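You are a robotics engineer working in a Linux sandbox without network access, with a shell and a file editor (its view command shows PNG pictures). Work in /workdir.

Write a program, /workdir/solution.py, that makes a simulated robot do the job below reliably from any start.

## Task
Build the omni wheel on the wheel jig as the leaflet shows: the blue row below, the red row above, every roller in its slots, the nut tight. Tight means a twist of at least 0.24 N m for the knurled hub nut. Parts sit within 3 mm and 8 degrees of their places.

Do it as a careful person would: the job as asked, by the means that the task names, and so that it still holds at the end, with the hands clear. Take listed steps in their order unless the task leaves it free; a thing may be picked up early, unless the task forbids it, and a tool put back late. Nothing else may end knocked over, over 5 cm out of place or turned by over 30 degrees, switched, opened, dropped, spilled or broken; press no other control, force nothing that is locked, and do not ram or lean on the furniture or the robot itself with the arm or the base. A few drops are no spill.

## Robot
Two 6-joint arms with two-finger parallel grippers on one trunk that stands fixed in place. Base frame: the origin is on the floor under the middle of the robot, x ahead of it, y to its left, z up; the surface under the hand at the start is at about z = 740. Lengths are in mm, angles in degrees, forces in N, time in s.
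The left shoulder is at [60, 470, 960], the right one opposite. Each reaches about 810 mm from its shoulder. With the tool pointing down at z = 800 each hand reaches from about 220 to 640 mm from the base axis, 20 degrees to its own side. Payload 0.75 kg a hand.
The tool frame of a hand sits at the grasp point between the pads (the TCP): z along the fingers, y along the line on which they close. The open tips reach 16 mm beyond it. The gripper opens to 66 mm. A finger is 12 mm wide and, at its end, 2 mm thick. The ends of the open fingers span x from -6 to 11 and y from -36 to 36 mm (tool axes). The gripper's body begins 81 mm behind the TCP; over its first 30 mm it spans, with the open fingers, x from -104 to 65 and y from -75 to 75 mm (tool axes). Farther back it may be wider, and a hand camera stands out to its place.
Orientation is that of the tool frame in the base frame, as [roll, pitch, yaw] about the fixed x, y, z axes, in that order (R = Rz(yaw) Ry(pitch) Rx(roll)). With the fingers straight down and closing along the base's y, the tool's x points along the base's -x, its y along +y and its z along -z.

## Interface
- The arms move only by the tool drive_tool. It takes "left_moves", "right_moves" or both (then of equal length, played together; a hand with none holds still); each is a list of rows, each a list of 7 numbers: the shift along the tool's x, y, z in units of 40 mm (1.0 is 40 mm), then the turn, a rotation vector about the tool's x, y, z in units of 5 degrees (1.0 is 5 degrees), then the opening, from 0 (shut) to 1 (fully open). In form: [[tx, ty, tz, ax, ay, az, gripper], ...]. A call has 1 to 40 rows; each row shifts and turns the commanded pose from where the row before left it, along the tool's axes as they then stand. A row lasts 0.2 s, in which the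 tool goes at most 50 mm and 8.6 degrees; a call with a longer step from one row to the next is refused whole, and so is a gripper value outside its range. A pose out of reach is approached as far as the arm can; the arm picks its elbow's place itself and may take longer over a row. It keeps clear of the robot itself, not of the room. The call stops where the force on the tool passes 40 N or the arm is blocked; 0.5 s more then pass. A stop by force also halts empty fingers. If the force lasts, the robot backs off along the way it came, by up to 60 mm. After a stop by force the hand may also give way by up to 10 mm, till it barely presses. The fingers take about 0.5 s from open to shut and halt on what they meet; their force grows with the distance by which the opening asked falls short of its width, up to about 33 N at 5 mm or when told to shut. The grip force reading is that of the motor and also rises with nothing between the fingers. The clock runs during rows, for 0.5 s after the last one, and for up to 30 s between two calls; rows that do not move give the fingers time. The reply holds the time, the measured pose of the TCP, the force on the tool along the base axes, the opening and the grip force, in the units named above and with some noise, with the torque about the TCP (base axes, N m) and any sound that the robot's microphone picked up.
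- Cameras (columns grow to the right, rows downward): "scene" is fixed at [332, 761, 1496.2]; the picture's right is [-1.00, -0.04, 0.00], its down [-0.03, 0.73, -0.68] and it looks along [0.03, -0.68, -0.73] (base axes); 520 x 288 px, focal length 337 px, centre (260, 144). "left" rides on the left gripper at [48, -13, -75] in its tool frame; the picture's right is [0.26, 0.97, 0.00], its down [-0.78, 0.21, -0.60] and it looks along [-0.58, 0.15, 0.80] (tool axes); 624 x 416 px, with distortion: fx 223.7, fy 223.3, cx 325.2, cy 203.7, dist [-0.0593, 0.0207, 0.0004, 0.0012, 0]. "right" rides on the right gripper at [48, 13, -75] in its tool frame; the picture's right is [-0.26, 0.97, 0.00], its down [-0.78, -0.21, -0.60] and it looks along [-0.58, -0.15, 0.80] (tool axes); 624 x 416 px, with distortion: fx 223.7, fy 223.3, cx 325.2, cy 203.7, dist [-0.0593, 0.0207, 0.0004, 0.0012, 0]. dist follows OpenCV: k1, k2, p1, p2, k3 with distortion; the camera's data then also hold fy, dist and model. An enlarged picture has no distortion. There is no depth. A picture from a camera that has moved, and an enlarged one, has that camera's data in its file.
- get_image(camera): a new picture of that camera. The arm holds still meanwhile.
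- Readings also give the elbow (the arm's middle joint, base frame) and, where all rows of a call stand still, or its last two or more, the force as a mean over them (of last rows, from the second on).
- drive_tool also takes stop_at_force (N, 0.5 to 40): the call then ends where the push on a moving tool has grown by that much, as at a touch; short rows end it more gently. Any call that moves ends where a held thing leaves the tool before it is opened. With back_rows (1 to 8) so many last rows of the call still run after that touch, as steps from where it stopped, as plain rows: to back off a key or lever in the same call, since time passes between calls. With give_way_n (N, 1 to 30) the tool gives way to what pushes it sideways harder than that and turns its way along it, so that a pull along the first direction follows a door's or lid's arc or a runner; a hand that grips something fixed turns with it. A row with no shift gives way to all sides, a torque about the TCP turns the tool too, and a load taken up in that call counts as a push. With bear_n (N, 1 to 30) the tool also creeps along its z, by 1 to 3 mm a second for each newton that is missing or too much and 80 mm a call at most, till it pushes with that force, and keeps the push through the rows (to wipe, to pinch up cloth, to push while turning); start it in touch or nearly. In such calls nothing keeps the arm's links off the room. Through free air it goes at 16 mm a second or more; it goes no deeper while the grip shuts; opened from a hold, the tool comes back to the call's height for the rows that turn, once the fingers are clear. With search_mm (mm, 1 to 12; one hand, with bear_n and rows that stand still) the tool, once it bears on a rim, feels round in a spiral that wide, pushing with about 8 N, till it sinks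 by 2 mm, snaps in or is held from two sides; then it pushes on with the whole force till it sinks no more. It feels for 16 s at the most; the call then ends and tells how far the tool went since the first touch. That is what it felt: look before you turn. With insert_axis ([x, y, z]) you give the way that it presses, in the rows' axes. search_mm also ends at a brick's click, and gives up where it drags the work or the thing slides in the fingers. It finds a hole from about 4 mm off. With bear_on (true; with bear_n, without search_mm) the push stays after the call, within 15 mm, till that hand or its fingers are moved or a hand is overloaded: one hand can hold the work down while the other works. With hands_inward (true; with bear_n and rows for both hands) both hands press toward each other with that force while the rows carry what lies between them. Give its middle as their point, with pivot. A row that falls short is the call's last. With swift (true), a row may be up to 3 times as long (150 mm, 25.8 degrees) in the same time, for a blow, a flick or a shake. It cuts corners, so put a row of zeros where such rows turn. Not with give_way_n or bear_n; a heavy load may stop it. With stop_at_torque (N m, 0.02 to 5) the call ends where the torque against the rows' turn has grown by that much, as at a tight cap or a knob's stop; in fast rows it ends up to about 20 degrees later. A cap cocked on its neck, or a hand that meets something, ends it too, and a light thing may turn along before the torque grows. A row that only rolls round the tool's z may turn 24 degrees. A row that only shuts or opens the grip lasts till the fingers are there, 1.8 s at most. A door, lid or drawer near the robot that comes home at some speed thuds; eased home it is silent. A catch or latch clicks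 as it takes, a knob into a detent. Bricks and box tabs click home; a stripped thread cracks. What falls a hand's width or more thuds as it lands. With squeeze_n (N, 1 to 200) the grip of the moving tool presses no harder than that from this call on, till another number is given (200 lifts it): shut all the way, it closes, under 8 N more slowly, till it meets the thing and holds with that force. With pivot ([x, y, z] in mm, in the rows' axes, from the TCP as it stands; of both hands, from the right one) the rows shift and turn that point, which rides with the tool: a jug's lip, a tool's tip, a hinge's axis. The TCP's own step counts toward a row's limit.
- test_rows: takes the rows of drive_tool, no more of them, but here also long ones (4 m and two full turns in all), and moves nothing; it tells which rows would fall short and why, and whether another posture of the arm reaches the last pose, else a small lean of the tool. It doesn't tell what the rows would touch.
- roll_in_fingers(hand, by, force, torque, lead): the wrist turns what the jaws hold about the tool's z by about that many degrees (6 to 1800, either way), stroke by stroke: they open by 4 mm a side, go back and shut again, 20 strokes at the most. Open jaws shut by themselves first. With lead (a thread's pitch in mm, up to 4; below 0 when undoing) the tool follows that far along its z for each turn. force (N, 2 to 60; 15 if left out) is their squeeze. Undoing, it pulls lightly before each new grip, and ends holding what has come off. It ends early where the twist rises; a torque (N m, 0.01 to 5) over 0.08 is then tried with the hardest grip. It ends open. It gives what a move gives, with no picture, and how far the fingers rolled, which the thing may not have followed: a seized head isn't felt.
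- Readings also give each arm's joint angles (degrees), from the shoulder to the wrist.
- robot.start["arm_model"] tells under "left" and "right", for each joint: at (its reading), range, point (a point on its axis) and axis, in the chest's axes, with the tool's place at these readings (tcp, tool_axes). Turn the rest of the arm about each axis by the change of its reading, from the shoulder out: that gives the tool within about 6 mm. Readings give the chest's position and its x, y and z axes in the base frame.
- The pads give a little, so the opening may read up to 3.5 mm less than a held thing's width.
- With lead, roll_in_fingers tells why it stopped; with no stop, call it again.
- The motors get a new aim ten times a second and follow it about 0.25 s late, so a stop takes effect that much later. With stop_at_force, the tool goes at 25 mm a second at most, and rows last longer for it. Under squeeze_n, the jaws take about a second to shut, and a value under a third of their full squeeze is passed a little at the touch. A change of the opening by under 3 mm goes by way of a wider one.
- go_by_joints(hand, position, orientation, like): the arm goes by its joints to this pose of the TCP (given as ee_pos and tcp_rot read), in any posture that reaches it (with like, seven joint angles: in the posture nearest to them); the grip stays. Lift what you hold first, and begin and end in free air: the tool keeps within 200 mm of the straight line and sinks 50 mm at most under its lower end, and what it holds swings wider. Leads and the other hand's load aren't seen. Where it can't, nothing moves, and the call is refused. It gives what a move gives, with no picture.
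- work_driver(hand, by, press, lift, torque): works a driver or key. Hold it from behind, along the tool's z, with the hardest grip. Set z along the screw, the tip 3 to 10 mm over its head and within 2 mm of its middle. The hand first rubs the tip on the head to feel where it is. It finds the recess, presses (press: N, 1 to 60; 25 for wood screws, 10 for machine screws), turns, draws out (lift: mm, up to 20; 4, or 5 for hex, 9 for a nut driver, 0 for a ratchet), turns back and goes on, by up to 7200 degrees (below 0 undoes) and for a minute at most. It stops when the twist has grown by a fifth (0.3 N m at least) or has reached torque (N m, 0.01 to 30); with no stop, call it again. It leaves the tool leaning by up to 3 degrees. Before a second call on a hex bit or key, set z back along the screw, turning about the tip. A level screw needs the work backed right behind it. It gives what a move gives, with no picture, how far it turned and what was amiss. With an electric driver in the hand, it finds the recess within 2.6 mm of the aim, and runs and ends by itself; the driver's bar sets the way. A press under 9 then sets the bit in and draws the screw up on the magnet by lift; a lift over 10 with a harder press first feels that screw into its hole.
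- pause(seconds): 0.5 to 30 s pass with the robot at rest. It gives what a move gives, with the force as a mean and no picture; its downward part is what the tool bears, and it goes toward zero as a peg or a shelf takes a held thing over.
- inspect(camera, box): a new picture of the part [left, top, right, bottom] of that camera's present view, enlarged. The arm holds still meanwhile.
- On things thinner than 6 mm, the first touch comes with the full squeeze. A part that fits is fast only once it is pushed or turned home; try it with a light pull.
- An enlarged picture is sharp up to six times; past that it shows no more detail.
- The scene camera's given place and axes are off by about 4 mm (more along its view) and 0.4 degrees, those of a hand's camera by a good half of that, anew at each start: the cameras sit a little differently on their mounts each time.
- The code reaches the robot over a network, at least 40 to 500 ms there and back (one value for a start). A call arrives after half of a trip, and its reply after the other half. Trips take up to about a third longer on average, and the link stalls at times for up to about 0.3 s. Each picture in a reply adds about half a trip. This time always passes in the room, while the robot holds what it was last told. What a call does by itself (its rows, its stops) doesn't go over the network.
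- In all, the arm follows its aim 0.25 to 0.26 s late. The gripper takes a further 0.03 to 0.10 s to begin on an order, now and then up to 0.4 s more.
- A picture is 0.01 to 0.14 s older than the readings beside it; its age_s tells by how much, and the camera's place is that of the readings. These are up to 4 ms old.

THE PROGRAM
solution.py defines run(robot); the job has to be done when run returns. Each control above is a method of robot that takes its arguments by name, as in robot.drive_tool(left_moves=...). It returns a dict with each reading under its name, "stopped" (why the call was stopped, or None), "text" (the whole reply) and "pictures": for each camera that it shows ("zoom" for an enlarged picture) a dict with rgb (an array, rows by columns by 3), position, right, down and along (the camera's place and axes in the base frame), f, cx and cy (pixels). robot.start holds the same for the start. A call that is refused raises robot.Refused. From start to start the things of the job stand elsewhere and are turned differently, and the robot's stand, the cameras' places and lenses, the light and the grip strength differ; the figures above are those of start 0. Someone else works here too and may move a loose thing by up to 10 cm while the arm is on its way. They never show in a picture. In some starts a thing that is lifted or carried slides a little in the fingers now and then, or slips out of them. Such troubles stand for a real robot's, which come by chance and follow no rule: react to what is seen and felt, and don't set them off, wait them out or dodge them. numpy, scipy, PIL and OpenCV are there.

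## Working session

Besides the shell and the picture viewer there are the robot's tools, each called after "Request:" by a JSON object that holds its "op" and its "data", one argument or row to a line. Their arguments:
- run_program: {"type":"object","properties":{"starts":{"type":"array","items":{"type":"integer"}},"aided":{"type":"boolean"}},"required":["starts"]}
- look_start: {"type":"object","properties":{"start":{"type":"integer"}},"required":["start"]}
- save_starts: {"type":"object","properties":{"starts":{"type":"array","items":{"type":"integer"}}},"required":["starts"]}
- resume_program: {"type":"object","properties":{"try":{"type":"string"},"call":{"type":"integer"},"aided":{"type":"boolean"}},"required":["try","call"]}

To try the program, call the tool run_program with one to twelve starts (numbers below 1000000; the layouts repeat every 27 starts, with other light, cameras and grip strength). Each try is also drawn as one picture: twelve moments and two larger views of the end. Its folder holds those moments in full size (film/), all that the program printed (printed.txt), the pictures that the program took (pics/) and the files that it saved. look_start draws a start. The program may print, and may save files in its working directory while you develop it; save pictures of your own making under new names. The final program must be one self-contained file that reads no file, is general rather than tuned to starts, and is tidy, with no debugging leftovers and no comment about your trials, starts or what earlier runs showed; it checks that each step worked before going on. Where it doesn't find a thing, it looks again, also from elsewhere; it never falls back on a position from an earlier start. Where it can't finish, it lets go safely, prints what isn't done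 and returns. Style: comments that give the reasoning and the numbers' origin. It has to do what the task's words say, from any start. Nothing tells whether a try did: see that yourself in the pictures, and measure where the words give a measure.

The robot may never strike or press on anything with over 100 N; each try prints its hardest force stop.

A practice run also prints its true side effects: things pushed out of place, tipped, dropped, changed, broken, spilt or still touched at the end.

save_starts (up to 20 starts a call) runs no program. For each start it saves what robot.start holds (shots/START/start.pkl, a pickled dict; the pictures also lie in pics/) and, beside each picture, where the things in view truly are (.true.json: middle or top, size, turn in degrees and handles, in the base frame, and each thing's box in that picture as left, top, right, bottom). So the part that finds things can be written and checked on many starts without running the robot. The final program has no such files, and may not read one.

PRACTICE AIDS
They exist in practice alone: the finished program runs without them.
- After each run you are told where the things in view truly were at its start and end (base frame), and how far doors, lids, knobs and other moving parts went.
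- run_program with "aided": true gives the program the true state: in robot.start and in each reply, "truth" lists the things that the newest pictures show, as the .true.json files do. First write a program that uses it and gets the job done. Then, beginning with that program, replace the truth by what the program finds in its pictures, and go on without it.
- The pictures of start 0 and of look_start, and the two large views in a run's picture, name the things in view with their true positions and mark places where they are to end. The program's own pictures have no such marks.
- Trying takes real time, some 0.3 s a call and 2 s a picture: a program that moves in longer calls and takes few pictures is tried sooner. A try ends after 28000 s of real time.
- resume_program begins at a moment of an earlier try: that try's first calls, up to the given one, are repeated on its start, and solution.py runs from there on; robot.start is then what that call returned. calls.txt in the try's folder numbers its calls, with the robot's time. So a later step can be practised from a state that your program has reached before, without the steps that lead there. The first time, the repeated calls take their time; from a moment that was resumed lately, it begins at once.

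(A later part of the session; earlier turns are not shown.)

View /tmp/m1.png

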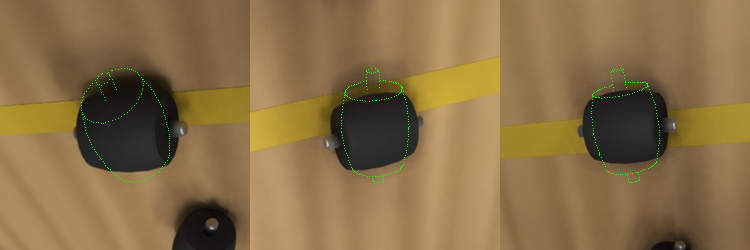

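```bash
cd /workdir && ls && wc -l parts/*.py && cat build.sh && cat dev/ed.py && cat parts/1_geometry.py parts/2_shapes.py
```

```text
build.sh
dev
mont.py
parts
pics
runs
shots
solution.py
start0
    73 parts/1_geometry.py
   114 parts/2_shapes.py
   263 parts/3_arm.py
   497 parts/4_vision.py
   290 parts/5_plan.py
   659 parts/6_job.py
  1896 total
#!/bin/bash
# build.sh [extra file] : parts -> dev/lib.py ; parts (+extra) -> solution.py
cd /workdir; cat parts/*.py > dev/lib.py; cat parts/*.py $1 > solution.py
def sub(f,a,b):
    s=open(f).read();assert s.count(a)==1,(f,a,s.count(a));open(f,'w').write(s.replace(a,b))
P='parts/5_plan.py';J='parts/6_job.py';A='parts/3_arm.py';V='parts/4_vision.py'
"""Builds the omni wheel on its jig."""
import itertools

import cv2
import numpy as np
from scipy.linalg import block_diag
from scipy.spatial import ConvexHull
from scipy.spatial.transform import Rotation

cv2.setNumThreads(1)

TABLE = 740.0
UP = np.array([0.0, 0.0, 1.0])
DICE = np.random.default_rng(0)
inv = np.linalg.inv
norm = np.linalg.norm


# ------------------------------------------------------------------ geometry
# A pose is a 4 x 4 matrix. Lengths are in mm and angles in degrees.

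def turn(axis, angle):
    """Turn about x, y or z (0, 1, 2); an array of angles gives an array of poses."""
    c, s = np.cos(np.radians(angle)), np.sin(np.radians(angle))
    pose = np.zeros(np.shape(angle) + (4, 4)) + np.eye(4)
    i, j = (axis + 1) % 3, (axis + 2) % 3
    pose[..., i, i], pose[..., i, j], pose[..., j, i], pose[..., j, j] = c, -s, s, c
    return pose


def rx(angle):
    return turn(0, angle)


def ry(angle):
    return turn(1, angle)


def rz(angle):
    return turn(2, angle)


def shift(x=0.0, y=0.0, z=0.0):
    pose = np.eye(4)
    pose[:3, 3] = x, y, z
    return pose


def apply(pose, points):
    """Points of a body, or of an array of bodies, in the frame that the pose is given in."""
    moved = np.asarray(points, float) @ np.swapaxes(pose[..., :3, :3], -1, -2)
    return moved + (pose[:3, 3] if pose.ndim == 2 else pose[..., None, :3, 3])


def nudge(pose, step):
    """The pose shifted by step[:3] and turned about its own origin by the vector step[3:]."""
    new = shift(*(pose[:3, 3] + step[:3]))
    new[:3, :3] = cv2.Rodrigues(np.radians(step[3:]))[0] @ pose[:3, :3]
    return new


def between(a, b):
    """The step that nudges pose a to pose b."""
    spin = Rotation.from_matrix(b[:3, :3] @ a[:3, :3].T).as_rotvec(degrees=True)
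    return np.r_[b[:3, 3] - a[:3, 3], spin]


def unit(vectors):
    return vectors / (norm(vectors, axis=-1, keepdims=True) + 1e-12)


def heading(vector):
    return np.degrees(np.arctan2(vector[..., 1], vector[..., 0]))


# -------------------------------------------------------------------- shapes

class Shape:
    """A union of convex solids, each given by its corners; rims are outlines of holes in top faces."""

    def __init__(self, solids, rims=()):
        planes, self.first, edges = [], [], []
        for corners in solids:
            hull = ConvexHull(corners)
            self.first.append(len(planes))
            planes += list(np.unique(hull.equations.round(4), axis=0))
            normals = hull.equations[:, :3]
            for (i, k), j in np.ndenumerate(hull.neighbors):
                if i < j and normals[i] @ normals[j] < 0.99999:
                    edges.append([*corners[np.delete(hull.simplices[i], k)], normals[i], normals[j]])
        sharp = [n1 @ n2 < 0.6 for _, _, n1, n2 in edges]
        for rim in rims:
            edges += [[a, b, UP, UP] for a, b in zip(rim, np.roll(rim, 1, 0))]
        self.sharp = np.r_[sharp, np.ones(len(edges) - len(sharp), bool)]
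        self.solids, self.planes, self.edges = solids, np.array(planes), np.array(edges)
        self.corners = np.concatenate(solids)
        self.middle = (self.corners.min(0) + self.corners.max(0)) / 2
        self.radius = norm(self.corners - self.middle, axis=1).max()

    def gap(self, points):
        """A lower bound of the points' distance from the shape; below 0 inside it."""
        heights = points @ self.planes[:, :3].T + self.planes[:, 3]
        return np.maximum.reduceat(heights, self.first, axis=1).min(1)

    def hit(self, eye, rays):
        """How many times its own length each ray runs till it meets the shape (inf: never)."""
        slope = rays @ self.planes[:, :3].T + 1e-12
        run = -(self.planes[:, :3] @ eye + self.planes[:, 3]) / slope
        enter = np.maximum.reduceat(np.where(slope < 0, run, -np.inf), self.first, axis=1)
        leave = np.minimum.reduceat(np.where(slope > 0, run, np.inf), self.first, axis=1)
        return np.where((enter < leave) & (leave > 0), enter, np.inf).min(1)

    def outline(self, eye, count):
        """Points on the edges that an eye sees, and their outward normals across the line of sight."""
        a, b, n1, n2 = self.edges.transpose(1, 0, 2)
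        front1, front2 = ((eye - a) * n1).sum(1) > 0, ((eye - a) * n2).sum(1) > 0
        used = np.flatnonzero((front1 != front2) | (front1 & self.sharp))
        lengths = norm(b - a, axis=1)[used]
        at = np.interp((np.arange(count) + 0.5) / count, np.r_[0, np.cumsum(lengths)] / lengths.sum(),
                       np.arange(len(used) + 1))
        i = used[at.astype(int)]
        points, out = a[i] + (b - a)[i] * (at % 1)[:, None], unit(n1[i] + n2[i])
        normals = unit(np.cross((b - a)[i], points - eye))
        normals *= np.where((normals * out).sum(1) < 0, -1, 1)[:, None]
        seen = self.hit(eye, points + 0.15 * np.where((front1 != front2)[i, None], normals, out) - eye) > 1
        return points[seen], normals[seen]


def box(xs, ys, zs):
    return np.array(list(itertools.product(xs, ys, zs)), float)


def rings(*levels, sides=24):
    """The corners of a round body, from (radius, z) pairs."""
    return np.concatenate([apply(rz(np.arange(sides) * 360 / sides), [[r, 0, z]])[:, 0] for r, z in levels])


def hexagons(*levels, by=0):
    """The corners of a six-sided body with a flat toward x, from (width across flats, z) pairs."""
    return apply(rz(30 + by), rings(*[(width / 3 ** 0.5, z) for width, z in levels], sides=6))


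def star(thick):
    """A disc's plate: a six-sided core and six arms out to 48 mm, with a roller's pocket toward x."""
    arc = apply(rz(np.linspace(16.5, 43.5, 4)), [[48, 0, 0]])[:, 0]
    arm = np.r_[arc, [[26, 13.65, 0]], apply(rz(60), [[26, -13.65, 0]])]
    arm = np.r_[arm, arm + thick * UP]
    return [hexagons((54, 0), (54, thick))] + [apply(rz(60 * k), arm) for k in range(6)]


# The sizes were measured in enlarged pictures. A frame lies in the middle of the thing's foot;
# a roller's lies in its centre, with x along the pins. The red discs' holes are turned by 30 degrees.
POSTS = box((-63, 63), (-63, 63), (0,))
SHAPES = {
    "jig": Shape([box((-52, 52), (-52, 52), (0, 10)), rings((26, 5), (26, 34), sides=36)],
                 [hexagons((40, 34), by=30)]),
    "socket": Shape([hexagons((40, 33.9), (40, 34), by=30)]),
    "tray": Shape([box((-90, 90), (-96, 96), (0, 8))]),
    "board": Shape([box((-90, 90), (-90, 90), (0, 5))]
                   + [rings((r, 1), (r, top)) + post for post in POSTS for r, top in ((19, 13), (9, 21))]),
    "stand": Shape([rings((25, 0), (25, 5)), rings((12, 1), (12, 14)), rings((7, 1), (7, 18))]),
    "hub": Shape([hexagons((35.7, 0), (35.7, 9)), hexagons((22, 1), (22, 56.3), (17.5, 59)),
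                  rings((7, 50), (7, 65)), rings((7.9, 63), (7.9, 70.7), (6.7, 72))],
                 [rings((4, 72)), rings((6.7, 72))]),
    "blue disc": Shape(star(10), [hexagons((22.8, 10))]),
    "red disc": Shape(star(10), [hexagons((22.8, 10), by=30)]),
    "blue cover": Shape(star(4.8) + [rings((19, 1), (19, 15))], [hexagons((22.6, 15))]),
    "red cover": Shape(star(4.8) + [rings((19, 1), (19, 15))], [hexagons((22.6, 15), by=30)]),
    "washer": Shape([rings((18, 0), (18, 4), sides=36)], [rings((8.9, 4))]),
    "nut": Shape([rings((16.7, 0), (16.7, 12.3), sides=36)], [rings((8.9, 12.3))]),
    "roller": Shape([apply(ry(90), rings((9, -11.8), (10.5, -6), (11.1, 0), (10.5, 6), (9, 11.8), sides=20)),
                     apply(ry(90), rings((2, -17.3), (2, 17.3), sides=10))]),
}
FIXTURES = ("jig", "tray", "board", "stand")
PLATES = ("blue disc", "red disc", "blue cover", "red cover")

# Parts on their sides, in a frame on the table under their middles. The hub rests on its flange
# and on its hexagon's end, which tips it 8.2 degrees past level.
TOPPLED = {"hub": shift(z=13.8) @ ry(98.2) @ shift(z=-36), "nut": shift(z=16.2) @ ry(90) @ shift(z=-6.15)}

# A finger's cross-sections from the tip back: z, x from and to, y from and to beyond the opening.
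FINGER = np.array([(16.5, -2.5, 8, 0, 1.5), (-30, -19, 25, 4, 26), (-48, -27, 35, 5, 29), (-72, -24, 38, 5, 29)])


def finger(side, width, sections):
    corners = np.concatenate([box((x0, x1), (y0, y1), (z,)) for z, x0, x1, y0, y1 in sections])
    return (corners + [0, width / 2, 0]) * [1, side, 1]
```

```bash
cd /workdir && cat parts/3_arm.py
```

```text
# ---------------------------------------------------------------------- arms
# Link lengths, axes and ranges are those of robot.start["arm_model"]. Its third joint is
# fixed and left out; the left arm counts three of its joints the other way round.
AXES = (2, 1, 1, 2, 1, 2)
CRANK, FOREARM, HAND = 59.55, 300.0, 199.75
LINKS = (shift(), shift(), shift(CRANK, 0, 300), shift(z=FOREARM), shift(), shift(z=HAND))
UPPER_ARM = np.hypot(CRANK, 300)
OPEN = 66.0
ROW = np.array([40, 40, 40, 5, 5, 5])       # the units of drive_tool
TIP = np.array([2.75, 0, 16.5])             # the middle of the fingertips' ends, which are 10.5 mm wide
FINE, TRIMMED = [3, 4, 5, 1], [0, 1, 5, 2]  # fine moves: wrist and shoulder set x, y, yaw and z
# The joints' ranges, narrowed to keep elbow and wrist off their straight postures, where they wander.
LOWEST = np.array([-120, -60, 34, -100, 18, -168])
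HIGHEST = np.array([120, 70, 150, 100, 122, 168])


class Trouble(Exception):
    """A step did not work; the caller looks at the table again and starts it anew."""


def tip_step(a, b):
    """How the fingertips move from one tool pose to another: x, y, yaw and z."""
    return between(a @ shift(*TIP), b @ shift(*TIP))[TRIMMED]


class Arm:
    """One arm with its camera. Poses are true ones, that is, after the calibration."""

    def __init__(self, robot, side):
        self.robot, self.side = robot, side
        self.hand = 1 if side == "left" else -1
        self.shoulder = np.array([60.0, 470.0 * self.hand, 960.0])
        self.signs = np.array([-self.hand, 1, 1, -self.hand, 1, -self.hand])
        # Errors of the joints' zeros (6), the camera's mount (6) and the shoulder's place (6).
        self.errors = np.zeros(18)
        self.opening = OPEN
        self.aim = self.command = self.goal = None

    def begin(self):
        """Park, and learn where the robot takes its camera to sit on the hand."""
        self.start_at(PARKED)
        self.pause(2.5)
        self.know_camera(self.ask("get_image", camera=self.side)["pictures"][self.side])

    def know_camera(self, picture):
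        self.mount = inv(self.frames(self.q, False)[-1]) @ camera_pose(picture)
        self.focal, self.middle = picture["f"], np.array([picture["cx"], picture["cy"]])

    def base(self, true):
        return nudge(shift(*self.shoulder), self.errors[12:] * true)

    def frames(self, q, true=True):
        """The links' poses at the joint readings q: as they are, or as the robot takes them to be."""
        frames = [self.base(true)]
        for link, axis, angle in zip(LINKS, AXES, (q + self.errors[:6] * true).T):
            frames.append(frames[-1] @ link @ turn(axis, angle))
        return frames[1:]

    def joints(self, pose, true=True):
        """The joint readings at a tool pose or an array of them, with the elbow up."""
        pose = inv(self.base(true)) @ pose
        wrist = pose[..., :3, 3] - HAND * pose[..., :3, 2]
        cosine = ((wrist ** 2).sum(-1) - UPPER_ARM ** 2 - FOREARM ** 2) / (2 * UPPER_ARM * FOREARM)
        bend, crank = np.arccos(np.clip(cosine, -1, 1)), np.arctan2(CRANK, 300)
        lift = np.arctan2(FOREARM * np.sin(bend), UPPER_ARM + FOREARM * np.cos(bend))
        shoulder = np.arctan2(norm(wrist[..., :2], axis=-1), wrist[..., 2]) - lift - crank
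        m = ry(-np.degrees(shoulder + bend + crank)) @ rz(-heading(wrist)) @ pose
        angles = (np.radians(heading(wrist)), shoulder, bend + crank,
                  np.arctan2(m[..., 1, 2], m[..., 0, 2]), np.arccos(np.clip(m[..., 2, 2], -1, 1)),
                  np.arctan2(m[..., 2, 1], -m[..., 2, 0]))
        return np.degrees(np.stack(angles, -1)) - self.errors[:6] * true

    def spare(self, pose):
        """Degrees left to the nearest joint limit; below 0 the pose is out of reach."""
        q = self.joints(pose)
        return np.minimum(q - LOWEST, HIGHEST - q).min(-1)

    def camera(self, q):
        return self.frames(q)[-1] @ nudge(self.mount, self.errors[6:12])

    def jacobian(self, q, true=True, point=(0, 0, 0)):
        frames = self.frames(q, true)
        axes = np.array([frame[:3, axis] for frame, axis in zip(frames, AXES)])
        levers = apply(frames[-1], point) - np.array(frames)[:, :3, 3]
        return np.r_[np.radians(np.cross(axes, levers)).T, axes.T]

    @property
    def pose(self):
        return self.frames(self.q)[-1]

    @property
    def push(self):
        """With how many newtons the hand presses down: the shoulder gives a degree to 2.4 N m."""
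        return (self.aim - self.q - self.lag(self.q, 1))[1] * 2400 / norm(self.pose[:2, 3] - self.shoulder[:2])

    @property
    def twist(self):
        """The clockwise torque on what is held (N m), from the last joint, which has hardly any friction."""
        return self.reply[self.side + "_ft_torque"] @ self.frames(self.q, False)[-1][:3, 2] / self.pose[2, 2]

    def ask(self, control, **arguments):
        try:
            return getattr(self.robot, control)(**arguments)
        except self.robot.Refused as refusal:
            raise Trouble(str(refusal)) from refusal

    def pause(self, seconds=0.5):
        self.read(self.ask("pause", seconds=seconds))

    def read(self, reply):
        """Take in a reply. Its angles are rounded to 0.1 degrees (1 mm); the tool's place refines them."""
        self.reply = reply
        self.width = reply[self.side + "_gripper_width"]
        q = np.delete(reply[self.side + "_joint angles"], 2) * self.signs
        miss = reply[self.side + "_ee_pos"] - self.frames(q, False)[-1][:3, 3]
        lever = self.jacobian(q, False)[:3]
        self.q = q + lever.T @ np.linalg.solve(lever @ lever.T + 3 * np.eye(3), miss)

    def start_at(self, q):
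        """Go to joint angles by an absolute move, after which the commanded pose is known."""
        command = self.frames(q, False)[-1]
        angles = Rotation.from_matrix(command[:3, :3]).as_euler("xyz", degrees=True)
        self.read(self.ask("go_by_joints", hand=self.side, position=command[:3, 3].tolist(),
                           orientation=angles.tolist(), like=np.insert(q * self.signs, 2, 0).tolist()))
        self.aim, self.command = q, command
        self.heed()

    def drive(self, aims, **options):
        """Command a run of joint angles, one a row."""
        for first in range(0, len(aims), 40):
            rows, command = [], self.command
            for aim in aims[first:first + 40]:
                step = (between(np.eye(4), inv(command) @ self.frames(aim, False)[-1]) / ROW).round(3)
                command = command @ nudge(np.eye(4), step * ROW)
                rows.append(step.tolist() + [self.opening / OPEN])
            self.read(self.ask("drive_tool", **{self.side + "_moves": rows}, **options))
            self.aim, self.command = aim, command
            self.heed()

    def heed(self):
        """After a stop, or a row that fell short, the robot commands the pose that it has measured."""
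        if self.reply["stopped"] or "out of reach" in self.reply["text"]:
            self.aim, self.goal = self.q + self.lag(self.q, 1), self.pose
            self.command = self.frames(self.aim, False)[-1]
            raise Trouble(self.reply["stopped"] or f"the {self.side} arm fell short")

    def lag(self, q, way):
        """How far the aim must lie from q for the joints to stop there, coming that way (+1 or -1)."""
        reach = norm(self.frames(q)[4][:2, 3] - self.shoulder[:2]) / 550
        sag, friction = np.array([[0, -1.3 * reach, -0.3, 0, -0.1, 0], [0.08, 0.7 * reach, 0.25, 0.1, 0.15, 0.2]])
        return sag + way * friction

    def follow(self, path, speed=1.0):
        """Move through joint postures, leading each joint by its sag and friction."""
        aims, last = [self.aim], self.q
        for q in path:
            way = np.clip((q - last) / 0.3, -1, 1)
            aim = q + self.lag(q, way)
            # At speed 1 a row keeps well under the limits of 50 mm and 8.6 degrees.
            change = np.array([self.jacobian(end, False) @ (aim - aims[-1]) for end in (aims[-1], aim)])
            rows = int(max((norm(change.reshape(2, 2, 3), axis=2) / [36, 6.5]).max(), np.abs(aim - aims[-1]).max() / 8) / speed) + 1
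            aims += list(np.linspace(aims[-1], aim, rows + 1)[1:])
            last = q
        self.goal = self.frames(last)[-1]
        self.drive(aims[1:] + aims[-1:])

    def fine_step(self, q, wanted, joints=FINE):
        """The turns of these joints that move the fingertips by (x, y, yaw, z)."""
        step, count = np.zeros(6), len(joints)
        step[joints] = np.linalg.solve(self.jacobian(q, point=TIP)[np.ix_(TRIMMED[:count], joints)], wanted[:count])
        return step

    def above(self, goal, height):
        """The posture with the fingertips this high over a goal, and with base and elbow as at the goal."""
        q = self.joints(goal)
        for _ in range(4):
            q = q + self.fine_step(q, tip_step(self.frames(q)[-1], shift(z=height) @ goal))
        return q

    def creep(self, goal, across=0.8, upward=0.8):
        """A short, slow step to a new goal that also makes up these shares of the miss at the last one.

        Shoulder and elbow stick for a centimetre when they turn back. So the elbow rests,
        the shoulder only ever sinks, and the wrist, with the least friction, does the rest.
        """
        wanted = tip_step(self.goal, goal) + tip_step(self.pose, self.goal).clip(-8, 8) * [across, across, across, upward]
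        step = self.fine_step(self.q, wanted)
        if step[1] < 0:
            step = self.fine_step(self.q, wanted, FINE[:3])
        if np.abs(self.aim - self.q).max() > 9 or np.abs(step).max() > 30:
            raise Trouble(f"the {self.side} hand does not follow")
        rows = int(max(norm(wanted) / 3, np.abs(step).sum() / 3)) + 1
        self.goal = goal
        self.drive(list(np.linspace(self.aim, self.aim + step, rows + 1)[1:]))

    def settle(self, across, upward=np.inf):
        """Trim till the fingertips are within so many mm of the goal across, and of its height from above."""
        for _ in range(10):
            miss = tip_step(self.goal, self.pose)
            sink = miss[3] > upward and self.push < 4
            if norm(miss[:2]) < across and abs(miss[2]) < 1.5 * across and not sink:
                break
            self.creep(self.goal, upward=0.8 * sink)

    def rise(self, height):
        """Lift the fingertips straight up from where they are; the wrist keeps its trim."""
        aim = self.aim.copy()
        aim[1] = (self.q + self.lag(self.q, -1))[1]
        path = [self.above(self.pose, rise) for rise in np.linspace(0, height, int(height / 6) + 2)]
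        self.goal = self.frames(path[-1])[-1]
        self.drive([aim + q - self.q for q in path])

    def grip(self, opening, squeeze=200):
        """Work the fingers where the hand stands."""
        self.opening = min(opening, OPEN)
        self.drive([self.aim], squeeze_n=squeeze)

    def look(self, point, radius):
        """An enlarged picture of the ball of this radius round a point."""
        local = apply(inv(self.camera(self.q)), point)
        size = np.array([312, 208])
        half = size * np.clip(self.focal * radius * norm(local) / local[2] ** 2 / size[1], 0.2, 1)
        slant = local[:2] / local[2]
        middle = np.clip(self.middle + self.focal * slant * (1 - 0.04 * min(slant @ slant, 1)), half, 2 * size - half)
        return self.view(np.r_[middle - half, middle + half].round().tolist())

    def view(self, part):
        view = View(self, self.ask("inspect", camera=self.side, box=part)["pictures"]["zoom"])
        self.q = view.q
        return view


def camera_pose(picture):
    pose = shift(*picture["position"])
    axes = np.array([picture["right"], picture["down"], picture["along"]]).T
    pose[:3, :3] = Rotation.from_matrix(axes).as_matrix()
    return pose


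def gaze(arm, point, distance, lean, sway, roll):
    """The tool pose that shows a point in the upper part of the picture, clear of the fingers."""
    pose = rz(heading(point - arm.shoulder)) @ rx(sway) @ ry(180 - lean) @ rz(roll)
    return shift(*point) @ pose @ shift(*-apply(arm.mount @ rx(25), [0, 0, distance]))


PARKED = np.array([0.0, -20, 110, 0, 90, 0])
# Points of the left half of the table (x, y), each with a distance, lean, sway and roll of the hand
# to look from. They vary widely so that every joint's error shows.
SURVEY = [(340, 470, 330, 0, 0, 70), (480, 480, 260, -10, 25, -20), (600, 440, 330, 15, 0, -90),
          (580, 300, 290, 12, -25, 0), (470, 330, 360, 0, 15, 100), (340, 310, 270, -20, -20, 20),
          (340, 160, 330, -5, 25, -70), (470, 180, 280, 20, 0, -140), (600, 150, 330, 25, -20, -50),
          (590, 0, 330, 25, 15, 20), (470, 20, 280, 25, -15, 120), (340, 0, 330, 10, 10, 50)]


def survey_poses(arm, scatter):
    """The tool poses to look at the arm's half of the table from; with scatter they are new ones each time."""
    side = 1 if arm.side == "left" else -0.8      # the work place reaches farther to the left
    looks = SURVEY + scatter * DICE.uniform(-1, 1, np.shape(SURVEY)) * [40, 60, 30, 8, 8, 25]
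    poses = [gaze(arm, np.array([x, y * side, TABLE]), distance, lean, sway * arm.hand, roll * arm.hand)
             for x, y, distance, lean, sway, roll in looks]
    return [pose for pose in poses if not scatter or arm.spare(pose) > 0]
```

```bash
cd /workdir && cat parts/4_vision.py
```

```text
# -------------------------------------------------------------------- seeing

def sample(image, pixels, outside=0):
    """The image between its pixels."""
    flat = np.ascontiguousarray(pixels, np.float32).reshape(-1, 2)
    padded = np.resize(flat, (len(flat) // 1000 + 1, 1000, 2))     # remap takes no longer sides than 32767
    values = cv2.remap(image, padded, None, cv2.INTER_LINEAR, borderValue=(outside,) * 4)
    return values.reshape(padded.size // 2, -1)[:len(flat)].reshape(pixels.shape[:-1] + image.shape[2:])


class View:
    """An enlarged (so undistorted) picture of a hand camera, with the posture that it was taken in."""

    def __init__(self, arm, picture):
        self.arm, self.rgb, self.f = arm, picture["rgb"], picture["f"]
        self.centre = np.array([picture["cx"], picture["cy"]]) - 0.5
        self.q = arm.joints(camera_pose(picture) @ inv(arm.mount), False)
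        self.update()
        # The pixels that the hand's own fingers leave free.
        self.free = np.zeros(self.rgb.shape[:2], np.uint8)
        self.free[3:-3, 3:-3] = 1
        self.fields = {}
        for side, first in itertools.product((-1, 1), (0, 1)):
            corners = self.pixels(apply(self.tool, finger(side, arm.width, FINGER[first:first + 2])))
            outline = cv2.convexHull(corners.round().astype(np.int32))
            cv2.fillConvexPoly(self.free, outline, 0)
            cv2.polylines(self.free, [outline], True, 0, int(self.f / 40) + 2)

    def update(self):
        self.tool, self.pose = self.arm.frames(self.q)[-1], self.arm.camera(self.q)
        self.eye = self.pose[:3, 3]

    def pixels(self, points):
        local = (points - self.eye) @ self.pose[:3, :3]
        return local[..., :2] / np.maximum(local[..., 2:], 1) * self.f + self.centre

    def edges_at(self, points, level):
        """The edges' directions as vectors of twice their angle, in the picture halved `level` times.

        Clear edges reach length 1.
        """
        if level not in self.fields:
            tones = np.sqrt(self.rgb.astype(np.float32))
            for _ in range(level):
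                tones = cv2.pyrDown(tones)
            dx, dy = [cv2.Sobel(cv2.GaussianBlur(tones, (0, 0), 0.6), -1, *order, scale=0.25) for order in ((1, 0), (0, 1))]
            xx, yy, xy = [cv2.transform(product, np.ones((1, 3))) for product in (dx * dx, dy * dy, dx * dy)]
            self.fields[level] = (np.dstack([xx - yy, 2 * xy]) / (xx + yy + 0.5)[..., None] * 127 + 128.5).astype(np.uint8)
        return (sample(self.fields[level], self.pixels(points) / 2 ** level, 128) - np.float32(128)) / 127

    def from_above(self, grid):
        """The picture as if seen from straight above on a level grid, and where it shows that grid."""
        pixels = self.pixels(grid)
        steep = norm(grid[..., :2] - self.eye[:2], axis=-1) < 1.5 * (self.eye[2] - grid[..., 2])
        return sample(self.rgb, pixels), (sample(self.free, pixels) > 0) & steep


BENCH = (240, 760, -520, 660)


def level_grid(area, z, step):
    x, y = np.meshgrid(np.arange(area[0], area[1], step), np.arange(area[2], area[3], step))
    return np.dstack([x, y, np.full(x.shape, z)]).astype(np.float32)


ERROR_SIZE = np.array([2, 2, 2, 3, 3, 3, 2, 2, 2, 0.25, 0.25, 0.25, 0.5, 0.5, 0.5, 0.4, 0.4, 0.01])


def calibrate_roughly(arms, views):
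    """Fit the arms' errors so that the features of the table fall together in all views."""
    grid, sift, found = level_grid(BENCH, TABLE + 10, 1.25), cv2.SIFT_create(500, contrastThreshold=0.02), []
    for view in [view for view in views if view.f < 300]:
        image, shown = view.from_above(grid)
        spots, marks = sift.detectAndCompute(image[..., 1].copy(), cv2.erode(shown.astype(np.uint8), np.ones((13, 13))))
        if len(spots) > 2:
            places = sample(grid, np.array([spot.pt for spot in spots]))
            found.append((views.index(view), places, marks, np.array([spot.angle for spot in spots])))
    pairs, rays = [], []
    for (i, here, marks, angles), (j, there, others, turns) in itertools.combinations(found, 2):
        apart = np.sqrt(np.maximum((marks ** 2).sum(1)[:, None] + (others ** 2).sum(1) - 2 * marks @ others.T, 0))
        apart[norm(here[:, None] - there, axis=2) > 90] = 400
        apart[np.cos(np.radians(angles[:, None] - turns)) < 0.9] = 400
        for a, (b, second) in enumerate(np.argsort(apart, axis=1)[:, :2]):
            if apart[a, b] < min(230, 0.7 * apart[a, second]):
                pairs.append((i, j))
                rays.append((apply(inv(views[i].pose), here[a]), apply(inv(views[j].pose), there[b])))
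    pairs, rays = np.array(pairs), np.array(rays)

    def misses(errors):
        for arm, own in zip(arms, errors.reshape(2, -1)):
            arm.errors = own * ERROR_SIZE
        for view in views:
            view.update()
        poses = np.array([view.pose for view in views])[pairs]
        slopes = np.einsum("nkij,nkj->nki", poses[..., :3, :3], rays)
        slopes /= slopes[..., 2:]
        places = poses[..., :3, 3] + slopes * (TABLE + 10 - poses[..., 2:3, 3])
        miss, parallax = places[:, 0] - places[:, 1], slopes[:, 0] - slopes[:, 1]
        # A feature may lie some 10 mm above or below the grid, which shifts it along the parallax.
        along = (miss * unit(parallax)).sum(1) / np.hypot(1, 10 * norm(parallax, axis=1))
        return np.c_[along, np.cross(miss, unit(parallax))[:, 2]]

    errors = np.zeros(2 * len(ERROR_SIZE))
    for scale in (20, 10, 6, 4, 3, 2, 1.5, 1.2, 1, 1):
        miss = misses(errors)
        slope = np.array([(misses(errors + 0.01 * one) - miss).ravel() / 0.01 for one in np.eye(len(errors))])
        weight = np.repeat(1 / (scale ** 2 + (miss ** 2).sum(1)), 2) / 3
        errors -= np.linalg.solve(slope * weight @ slope.T + np.eye(len(errors)), slope * weight @ miss.ravel() + errors)
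    miss = norm(misses(errors), axis=1)
    return len(miss), np.median(miss)


class Thing:
    """A part or a fixture, with its pose as last seen."""

    def __init__(self, name, pose):
        self.name, self.shape, self.pose = name, SHAPES[name], pose
        self.mounted, self.score = False, 0
        self.expect(20, 3, 10)

    def expect(self, across, upward, tilt, pose=None):
        """Tell the next fit how far the thing may be from this pose: in mm, mm and degrees."""
        self.expected = self.pose = self.pose if pose is None else pose
        axis = self.pose[:3, 0 if self.name == "roller" else 2]
        self.firmness = np.diag(np.array([across, across, upward, tilt, tilt, 10.0]) ** -2)
        if self.name in ("roller", "washer", "nut"):
            self.firmness[3:, 3:] += 10 * np.outer(axis, axis)      # no picture shows a round part's spin

    @property
    def middle(self):
        return apply(self.pose, self.shape.middle)

    def gap(self, points):
        return self.shape.gap(apply(inv(self.pose), points))


def visible_edges(thing, view, others, count):
    """The thing's edge points and normals (base frame) that neither the fingers nor other things hide."""
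    points, normals = thing.shape.outline(apply(inv(thing.pose), view.eye), count)
    points, normals = apply(thing.pose, points), normals @ thing.pose[:3, :3].T
    shown = sample(view.free, view.pixels(points)) > 0
    sight = unit(thing.middle - view.eye)
    for other in others:
        if other is not thing and norm(np.cross(other.middle - view.eye, sight)) < other.shape.radius + thing.shape.radius:
            for inset in (0, 2):      # an edge that barely peeps out would be confused with that of the other thing
                local = apply(inv(other.pose), np.r_[[view.eye], points - inset * normals])
                shown &= other.shape.hit(local[0], local[1:] - local[0]) > 0.985
    return points[shown], normals[shown]


def measure(thing, view, others, reach):
    """Find the picture's edges within `reach` mm of the thing's.

    Gives the thing's points (its own frame) and, for each, the plane through the lens and the
    edge that was found (camera frame), with the size of a pixel there.
    """
    points, normals = visible_edges(thing, view, others, 240)
    pixel = norm(thing.middle - view.eye) / view.f
    if len(points) < 12:
        return None
    step = max(pixel / 2, reach / 12)
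    offsets = np.arange(-int(reach / step) - 5, int(reach / step) + 6) * step
    along = unit(np.cross(normals, points - view.eye))
    lines = points[:, None] + offsets[:, None] * normals[:, None]
    tones = sum(sample(view.rgb, view.pixels(lines + k * step * along[:, None])).astype(np.float32) for k in (-2, 0, 2))
    tones = np.sqrt(cv2.blur(tones, (3, 1)))
    strength = norm(tones[:, 2:] - tones[:, :-2], axis=2)
    left, middle, right = strength[:, :-2], strength[:, 1:-1], strength[:, 2:]
    worth = np.sqrt(middle) * (middle > np.maximum(left, right)) * np.exp(-(offsets[2:-2] / offsets[-1]) ** 2)
    best = np.arange(len(points)), worth.argmax(1)
    left, middle, right = left[best], middle[best], right[best]
    offset = offsets[2:-2][best[1]] + step * (right - left) / np.maximum(4 * middle - 2 * left - 2 * right, 1e-6)
    planes = unit(np.cross(points + offset[:, None] * normals - view.eye, along))
    found = (worth[best] > 0) & (middle > 0.5)
    return apply(inv(thing.pose), points[found]), planes[found] @ view.pose[:3, :3], pixel


def camera_slopes(view):
    """How the camera of a view moves with each of its arm's errors."""
    arm, errors, steps = view.arm, view.arm.errors, []
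    for one in np.eye(len(errors)):
        arm.errors = errors + 0.01 * one
        steps.append(between(view.pose, arm.camera(view.q)) / 0.01)
    arm.errors = errors
    return np.array(steps).T


def adjust(sights, others, reaches, arms=()):
    """Fit things' poses, and the errors of `arms`, to the edges in the pictures.

    sights lists (thing, view) pairs. Each round looks for edges within the next of `reaches`.
    """
    if not sights:
        return
    things, views = [list(dict.fromkeys(column)) for column in zip(*sights)]
    size = 6 * len(things) + 18 * len(arms)
    columns = dict(zip(things, np.arange(6 * len(things)).reshape(-1, 6)))
    columns.update(zip(arms, np.arange(6 * len(things), size).reshape(-1, 18)))
    for reach in reaches:
        edges = [(thing, view, measure(thing, view, others, reach)) for thing, view in sights]
        slopes = {view: camera_slopes(view) for view in views if view.arm in arms}
        for _ in range(3):
            matrix = block_diag(*[thing.firmness for thing in things], *[np.diag(ERROR_SIZE ** -2)] * len(arms))
            pull = matrix @ np.concatenate([between(thing.expected, thing.pose) for thing in things]
                                           + [arm.errors for arm in arms])
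            for thing, view, found in edges:
                if found is None or len(found[0]) < 12:
                    continue
                points, planes = apply(thing.pose, found[0]), found[1] @ view.pose[:3, :3].T
                miss = ((points - view.eye) * planes).sum(1)
                slope, used = np.c_[planes, np.radians(np.cross(points - thing.pose[:3, 3], planes))], columns[thing]
                if view in slopes:
                    lens = -np.c_[planes, np.radians(np.cross(points - view.eye, planes))]
                    slope, used = np.c_[slope, lens @ slopes[view]], np.r_[used, columns[view.arm]]
                # Stray edges lose their weight; neighbouring points err alike, so twelve count as one.
                scale = max(np.hypot(0.2, 0.4 * found[2]), 1.3 * np.median(np.abs(miss)))
                weight = (1 + (miss / scale) ** 2 / 2) ** -2 / scale ** 2 / 12
                matrix[np.ix_(used, used)] += slope.T * weight @ slope
                pull[used] += slope.T @ (weight * miss)
            step = -np.linalg.solve(matrix, pull)
            for thing in things:
                thing.pose = nudge(thing.pose, step[columns[thing]])
            for arm in arms:
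                arm.errors = arm.errors + step[columns[arm]]
            for view in slopes:
                view.update()


def agreement(thing, views, others, grain=1.0, shifts=np.zeros((1, 3))):
    """The share of the thing's outline that lies on like-turned edges in the views, for each of its shifts.

    The worst of its four sides counts for half: the end of a black bar has three sides of a roller.
    So has an empty pocket, and therefore a roller must also be black inside its outline.
    """
    total, count = np.zeros((len(shifts), 4)), np.zeros(4)
    for view in views:
        points, normals = visible_edges(thing, view, others, int(40 + 1.5 * thing.shape.radius))
        if len(points):
            along = unit(np.cross(normals, points - view.eye))
            dx, dy = unit(view.pixels(points + along) - view.pixels(points)).T
            level = round(np.log2(max(grain * view.f / norm(thing.middle - view.eye), 1)))
            field = view.edges_at(points + shifts[:, None], level)
            sides = np.round(heading(apply(inv(thing.pose), points)) / 90)[:, None] % 4 == np.arange(4)
            total += (field[..., 0] * (dy * dy - dx * dx) - field[..., 1] * (2 * dx * dy)) @ sides
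            count += sides.sum(0)
            if thing.name == "roller":
                inner = sample(view.rgb, view.pixels(thing.middle + 8 * unit(points - thing.middle) + shifts[:, None]))
                total -= ((inner.max(2) > 115) | (np.ptp(inner, axis=2) > 5 + 0.22 * inner.max(2))) @ (1.0 * sides)
    mean = total.sum(1, keepdims=True) / (count.sum() + 10)
    return (mean + (total + 10 * mean) / (count + 10)).min(1) / 2


def best_views(views, point, count):
    """The views that show a point largest and from highest above."""
    showing = [view for view in views if sample(view.free, view.pixels(point + box((-9, 9), (-9, 9), (0,)))).all()]
    return sorted(showing, key=lambda view: norm(point - view.eye) ** 3 / view.f / (view.eye[2] - point[2]) ** 2)[:count]


def seek(thing, views, others, span, rises, turns, grain=1.6):
    """Try the thing in each of these turns at all places within `span` mm; keep the best and give its agreement."""
    steps = np.linspace(-span, span, 2 * int(span / grain) + 1)
    shifts, origin, trials = box(steps, steps, rises), thing.pose, []
    for spin in turns:
        thing.pose = nudge(origin, np.r_[0.0, 0, 0, spin])
        scores = agreement(thing, views, others, grain, shifts)
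        trials.append((scores.max(), shift(*shifts[scores.argmax()]) @ thing.pose))
    score, thing.pose = max(trials, key=lambda trial: trial[0])
    return score


def ground(things, place):
    """The height of the table, or of the fixture on it, at a place."""
    heights = [TABLE]
    for thing in things:
        if thing.name in FIXTURES:
            above = apply(inv(thing.pose), [*place[:2], TABLE + 100])
            heights.append(TABLE + 100 - thing.shape.hit(above, -UP[None])[0])
    return max(heights)


def footprint(shape, pose, grid):
    """The cells of a level grid that a shape covers, seen from above."""
    mask, step = np.zeros(grid.shape[:2], np.float32), grid[0, 1, 0] - grid[0, 0, 0]
    for solid in shape.solids:
        corners = (apply(pose, solid) - grid[0, 0])[:, :2] / step
        cv2.fillConvexPoly(mask, cv2.convexHull(corners.round().astype(np.int32)), 1)
    return mask


class Overview:
    """The table from above: the median of several views, so that glints and tall things fade."""

    def __init__(self, views, bare=True):
        self.grid = level_grid(BENCH, TABLE + 11, 2.0)
        images, shown = map(np.array, zip(*[view.from_above(self.grid) for view in views]))
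        images[~shown] = 255
        images.sort(0)
        self.rgb = np.take_along_axis(images, (np.maximum(shown.sum(0) - 1, 0) // 2)[None, ..., None], 0)[0]
        self.shown = shown.any(0)
        # Colours count relative to that of the bare table, whatever the light.
        self.rgb[~self.shown] = wood = np.median(self.rgb[self.shown & bare], 0)
        tones = np.log((self.rgb + 8.0) / (wood + 8))
        self.red, self.blue, self.light = tones[..., 0] - tones[..., 1], tones[..., 2] - tones[..., 0], tones.max(2)
        # Small things stand out from what is round them, be that the table or the tray.
        self.contrast = np.log((self.rgb + 8.0) / (cv2.medianBlur(self.rgb, 45) + 8.0))

    def cue(self, name):
        """From 0 to 1, how much each cell looks like a thing of this name."""
        if name == "roller":
            cue = -self.contrast[..., 0]
        elif name == "jig":
            cue = -2 * self.light
        elif name == "tray":
            cue = np.minimum(self.blue - 0.2, self.light + 0.4) * 4 * (self.blue < 1.1)
        elif name == "board":
            cue = self.cue("tray") + 0.6 * (self.cue("blue") + self.cue("red"))
        elif name in ("hub", "washer", "nut"):
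            cue = 2 * np.abs(self.contrast[..., 0]) + 4 * np.abs(self.contrast[..., 0] - self.contrast[..., 2])
        else:
            cue = 2 * self.blue - 1.6 if "blue" in name else 2 * self.red - 0.4
        return np.clip(cue, 0, 1).astype(np.float32)

    def likely_poses(self, name, turns, count):
        """Where the cue is high inside the thing's footprint and low round it."""
        shape, cue, matches, poses = SHAPES[name], self.cue(name), [], []
        half = 2 * int(shape.radius / 2) + 12
        for angle in turns:
            inner = footprint(shape, rz(angle), level_grid((-half, half + 1) * 2, 0, 2))
            outer = cv2.dilate(inner, cv2.getStructuringElement(cv2.MORPH_ELLIPSE, (11, 11))) - inner
            matches.append(cv2.filter2D(cue, -1, inner / inner.sum() - 0.7 * outer / outer.sum()))
        match, best = np.max(matches, 0), np.argmax(matches, 0)
        match[:, :int(shape.radius / 2)] = 0      # the dark floor shows before the table's edge
        while match.max() > 0.1 and len(poses) < count:
            row, column = np.unravel_index(match.argmax(), match.shape)
            poses.append(shift(*self.grid[row, column, :2], TABLE) @ rz(turns[best[row, column]]))
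            cv2.circle(match, (int(column), int(row)), int(shape.radius / 2) if shape.radius > 45 else 9, 0, -1)
        return poses


# For each kind: how many likely places to try, its symmetry and the step of the turns (degrees).
SEARCH = {"jig": (6, 90, 3), "tray": (3, 180, 3), "board": (4, 90, 3), **dict.fromkeys(PLATES, (4, 60, 5)),
          "hub": (50, 60, 10), "washer": (50, 1, 1), "nut": (50, 1, 1), "roller": (40, 180, 15)}


def spins(name, axis=UP):
    """The turns about an axis in which a thing looks different, as rotation vectors."""
    _, symmetry, step = SEARCH[name]
    return np.outer(range(0, symmetry, step), axis)


def lies_flat(thing, others):
    """Whether the thing is the right way up on the bare table, too far from anything to lean on it."""
    foot = np.array([[*thing.pose[:2, 3], TABLE + 3]])
    return thing.name in FIXTURES or thing.name != "washer" and thing.pose[2, 2] > 0.95 and all(
        other.gap(foot)[0] > min(thing.shape.radius, 50) for other in others if other.name in FIXTURES)


def table_guesses(name, overview, others):
    """Poses on the table that are worth a try, each with the span, the rises and the turns to seek through."""
    tries, symmetry, step = SEARCH[name]
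    span = 20 if name in FIXTURES else 10 if name in PLATES else 7
    taken = [(other.middle, other.shape.radius * 0.45) for other in others
             if (name in FIXTURES) >= (other.name in ("tray", "board", "stand"))]
    if name in ("hub", "washer", "nut"):    # The board's posts have much the same rings.
        taken += [(post, 20) for other in others if other.name == "board" for post in apply(other.pose, POSTS)]
    for pose in overview.likely_poses(name, np.arange(0, symmetry, step), tries):
        if all(norm(place[:2] - pose[:2, 3]) > radius for place, radius in taken):
            rises = {0} if name in FIXTURES else {0, min(round(ground(others, pose[:3, 3]) - TABLE), 13)}
            rises |= {14} if name == "washer" else {4, 8, 13} if name in PLATES else set()
            yield shift(z=11 * (name == "roller")) @ pose, span, sorted(rises), spins(name)


def jig_and_top(things):
    """The jig, and the uppermost part that has been mounted on it (or the jig again)."""
    bases = [thing for thing in things if thing.name == "jig" or thing.mounted and thing.name != "roller"]
    return [pick(bases, key=lambda thing: thing.pose[2, 3], default=None) for pick in (min, max)]


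def wheel_guesses(name, others):
    """The same for the black jig and for what has been built on it, where the overview shows nothing."""
    jig, top = jig_and_top(others)
    if not jig or name in FIXTURES:
        return
    if name == "roller":
        for place in box(*[np.arange(-48, 49, 12)] * 2, [0]):
            if norm(place) > 30:
                yield jig.pose @ shift(*place), 7, (21,), spins(name)
            if 20 < norm(place) < 50 and top.name in PLATES:
                yield top.pose @ shift(*place + 17 * UP), 7, np.arange(-10, 9, 2.5), spins(name)
    elif (name == "hub") == (top is jig):
        yield top.pose, 10, np.arange(4, TABLE + 104 - top.pose[2, 3], 2), spins(name)


def fallen_guesses(name, place, others):
    """The same for all the ways in which a fall may leave a part within 140 mm of a place."""
    jig, top = jig_and_top(others)
    for spot in box(*[range(-120, 121, 40)] * 2, [0]) + [*place[:2], TABLE]:
        grounds = [ground(others, corner) for corner in spot + box(*[(-20, 0, 20)] * 2, [0])]
        rises = sorted({5} | {round((height - TABLE) / 5) * 5 for height in grounds})
        yield shift(*spot + 11 * (name == "roller") * UP), 20, rises, spins(name)
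        if name in TOPPLED:
            yield shift(*spot) @ TOPPLED[name], 20, rises, np.outer(range(0, 360, 8), UP)
    if name == "hub":       # with its flange on the socket's rim
        for tilt in box(*[range(-24, 25, 8)] * 2, [0]):
            yield nudge(jig.pose, np.r_[0, 0, 32, tilt]), 20, (-2, 1, 4), spins(name)
    elif name != "roller":  # off-centre on top of the wheel
        for spot in box(*[(-28, 0, 28)] * 2, [0]):
            yield top.pose @ shift(*spot), 14, np.arange(6, TABLE + 104 - top.pose[2, 3], 4), spins(name)
    if name in PLATES:      # with one edge on the table and the other on the wheel's rim
        for bearing, tilt in itertools.product(range(0, 360, 15), range(24, 73, 12)):
            pose = jig.pose @ rz(bearing) @ shift(65, 0, 45 * np.sin(np.radians(tilt))) @ ry(tilt)
            yield pose, 24, (-2, 3, 8), spins(name, pose[:3, 2])[::2]


def plausible(thing, views, others):
    """Whether a find is a thing of its own rather than a fit to the edges of something else."""
    if thing.name in PLATES:        # Over green, their own colour counts twice or more; the wood's red counts 1.3 times.
        arms = apply(thing.pose, [solid.mean(0) for solid in thing.shape.solids[1:7]])
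        red, green, blue = np.concatenate([sample(view.rgb, view.pixels(arms)) for view in views]).T
        if np.mean(blue > 1.3 * green if "blue" in thing.name else red > 1.7 * green) < 0.4:
            return False
    # A part that rests on known things touches them with half of its corners at the most.
    gaps = [other.gap(apply(thing.pose, thing.shape.corners)) for other in others]
    buried = gaps and thing.name not in FIXTURES and np.mean(np.min(gaps, 0) < 1.5) > 0.65
    return not buried and all(norm(thing.middle - other.middle) > 15 for other in others if other.name == thing.name)


def find(name, guesses, views, others, count):
    """The things of this name that the views show near the guesses, apart from the known ones; the best first."""
    trials, found, wheel = [], [], [other for other in others if other.mounted]
    for pose, span, rises, turns in guesses:
        thing = Thing(name, pose)
        best = best_views(views, thing.middle + np.mean(rises) * UP, 8 if name in FIXTURES else 5)
        if len(best) > 1:
            coarse = thing.shape.radius > 45 or name == "hub" and span > 10
            thing.score = seek(thing, best, wheel if name == "roller" else (), span, rises, turns, 2.2 if coarse else 1.4)
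            if plausible(thing, best, others):
                trials.append(thing)
    for trial in distinct(trials, 9)[:2 * count + 8]:
        leans = [0]
        if name == "roller":        # Either end may rest on an edge, and one that has fallen may stand on its pin.
            leans += [-25, 25] * (not lies_flat(trial, others)) + [90, -52, 52] * (count < 4)
        best = best_views(views, trial.middle, 10)
        for lean in leans if best else ():
            thing = refine(trial, lean, best, others)
            if 7.5 < clearance(thing, others) < 15 + abs(lean) / 20 if name == "roller" else plausible(thing, best, others):
                found.append(thing)
                if thing.score > 0.45:
                    break
        if sum(thing.score > 0.45 for thing in distinct(found)) >= count and name == "roller":
            break
    return distinct(found)


def refine(trial, lean, views, others):
    """A thing fitted to the views, starting from a trial that is tipped by `lean`."""
    thing = Thing(trial.name, trial.pose @ ry(lean))
    if lean:
        seek(thing, views[:5], others, 3 + abs(lean) / 18, (-3, 0, 3, 6), box([0], [0], (-18, 0, 18)))
    if lean or not lies_flat(trial, others):
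        for tilt in (18, 7) if thing.middle[2] > TABLE + 40 and thing.name != "roller" else (7,):
            seek(thing, views[:5], others, 2, (-4, -2, 0, 2, 4), box((-tilt, 0, tilt), (-tilt, 0, tilt), [0]))
        thing.expect(20, 4, 8)
    else:
        thing.expect(20, 2, 1)
    adjust([(thing, view) for view in views], others, (3, 2, 1.5))
    thing.score = agreement(thing, views, others)[0]
    return thing


def clearance(thing, others):
    """How far the thing's middle is from what may bear it; for a real roller that is its radius."""
    lower = [other for other in others if other.pose[2, 3] < thing.middle[2]]
    return min([thing.middle[2] - TABLE] + [other.gap([thing.middle])[0] for other in lower])


def distinct(things, apart=19):
    """The things by falling score, without those that lie where a better one does."""
    kept = []
    for thing in sorted(things, key=lambda thing: -thing.score):
        if thing.score > 0.05 and all(norm(thing.middle - other.middle) > apart for other in kept):
            kept.append(thing)
    return kept


def calibrate_finely(arms, views, things):
    """Fit the arms' errors to the edges of things of known size; the table's height is given."""
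    for thing in things:
        if lies_flat(thing, things):
            level = shift(*thing.pose[:2, 3], TABLE + 11 * (thing.name == "roller")) @ rz(heading(thing.pose[:, 0]))
            found = thing.pose
            thing.expect(20, 0.3, 3 if thing.name == "roller" else 0.2, level)
            thing.pose = found
    sights = [(thing, view) for thing in things for view in best_views(views, thing.middle, 20 if thing.shape.radius > 30 else 8)]
    adjust(sights, things, (3, 2, 1.5), arms)
```

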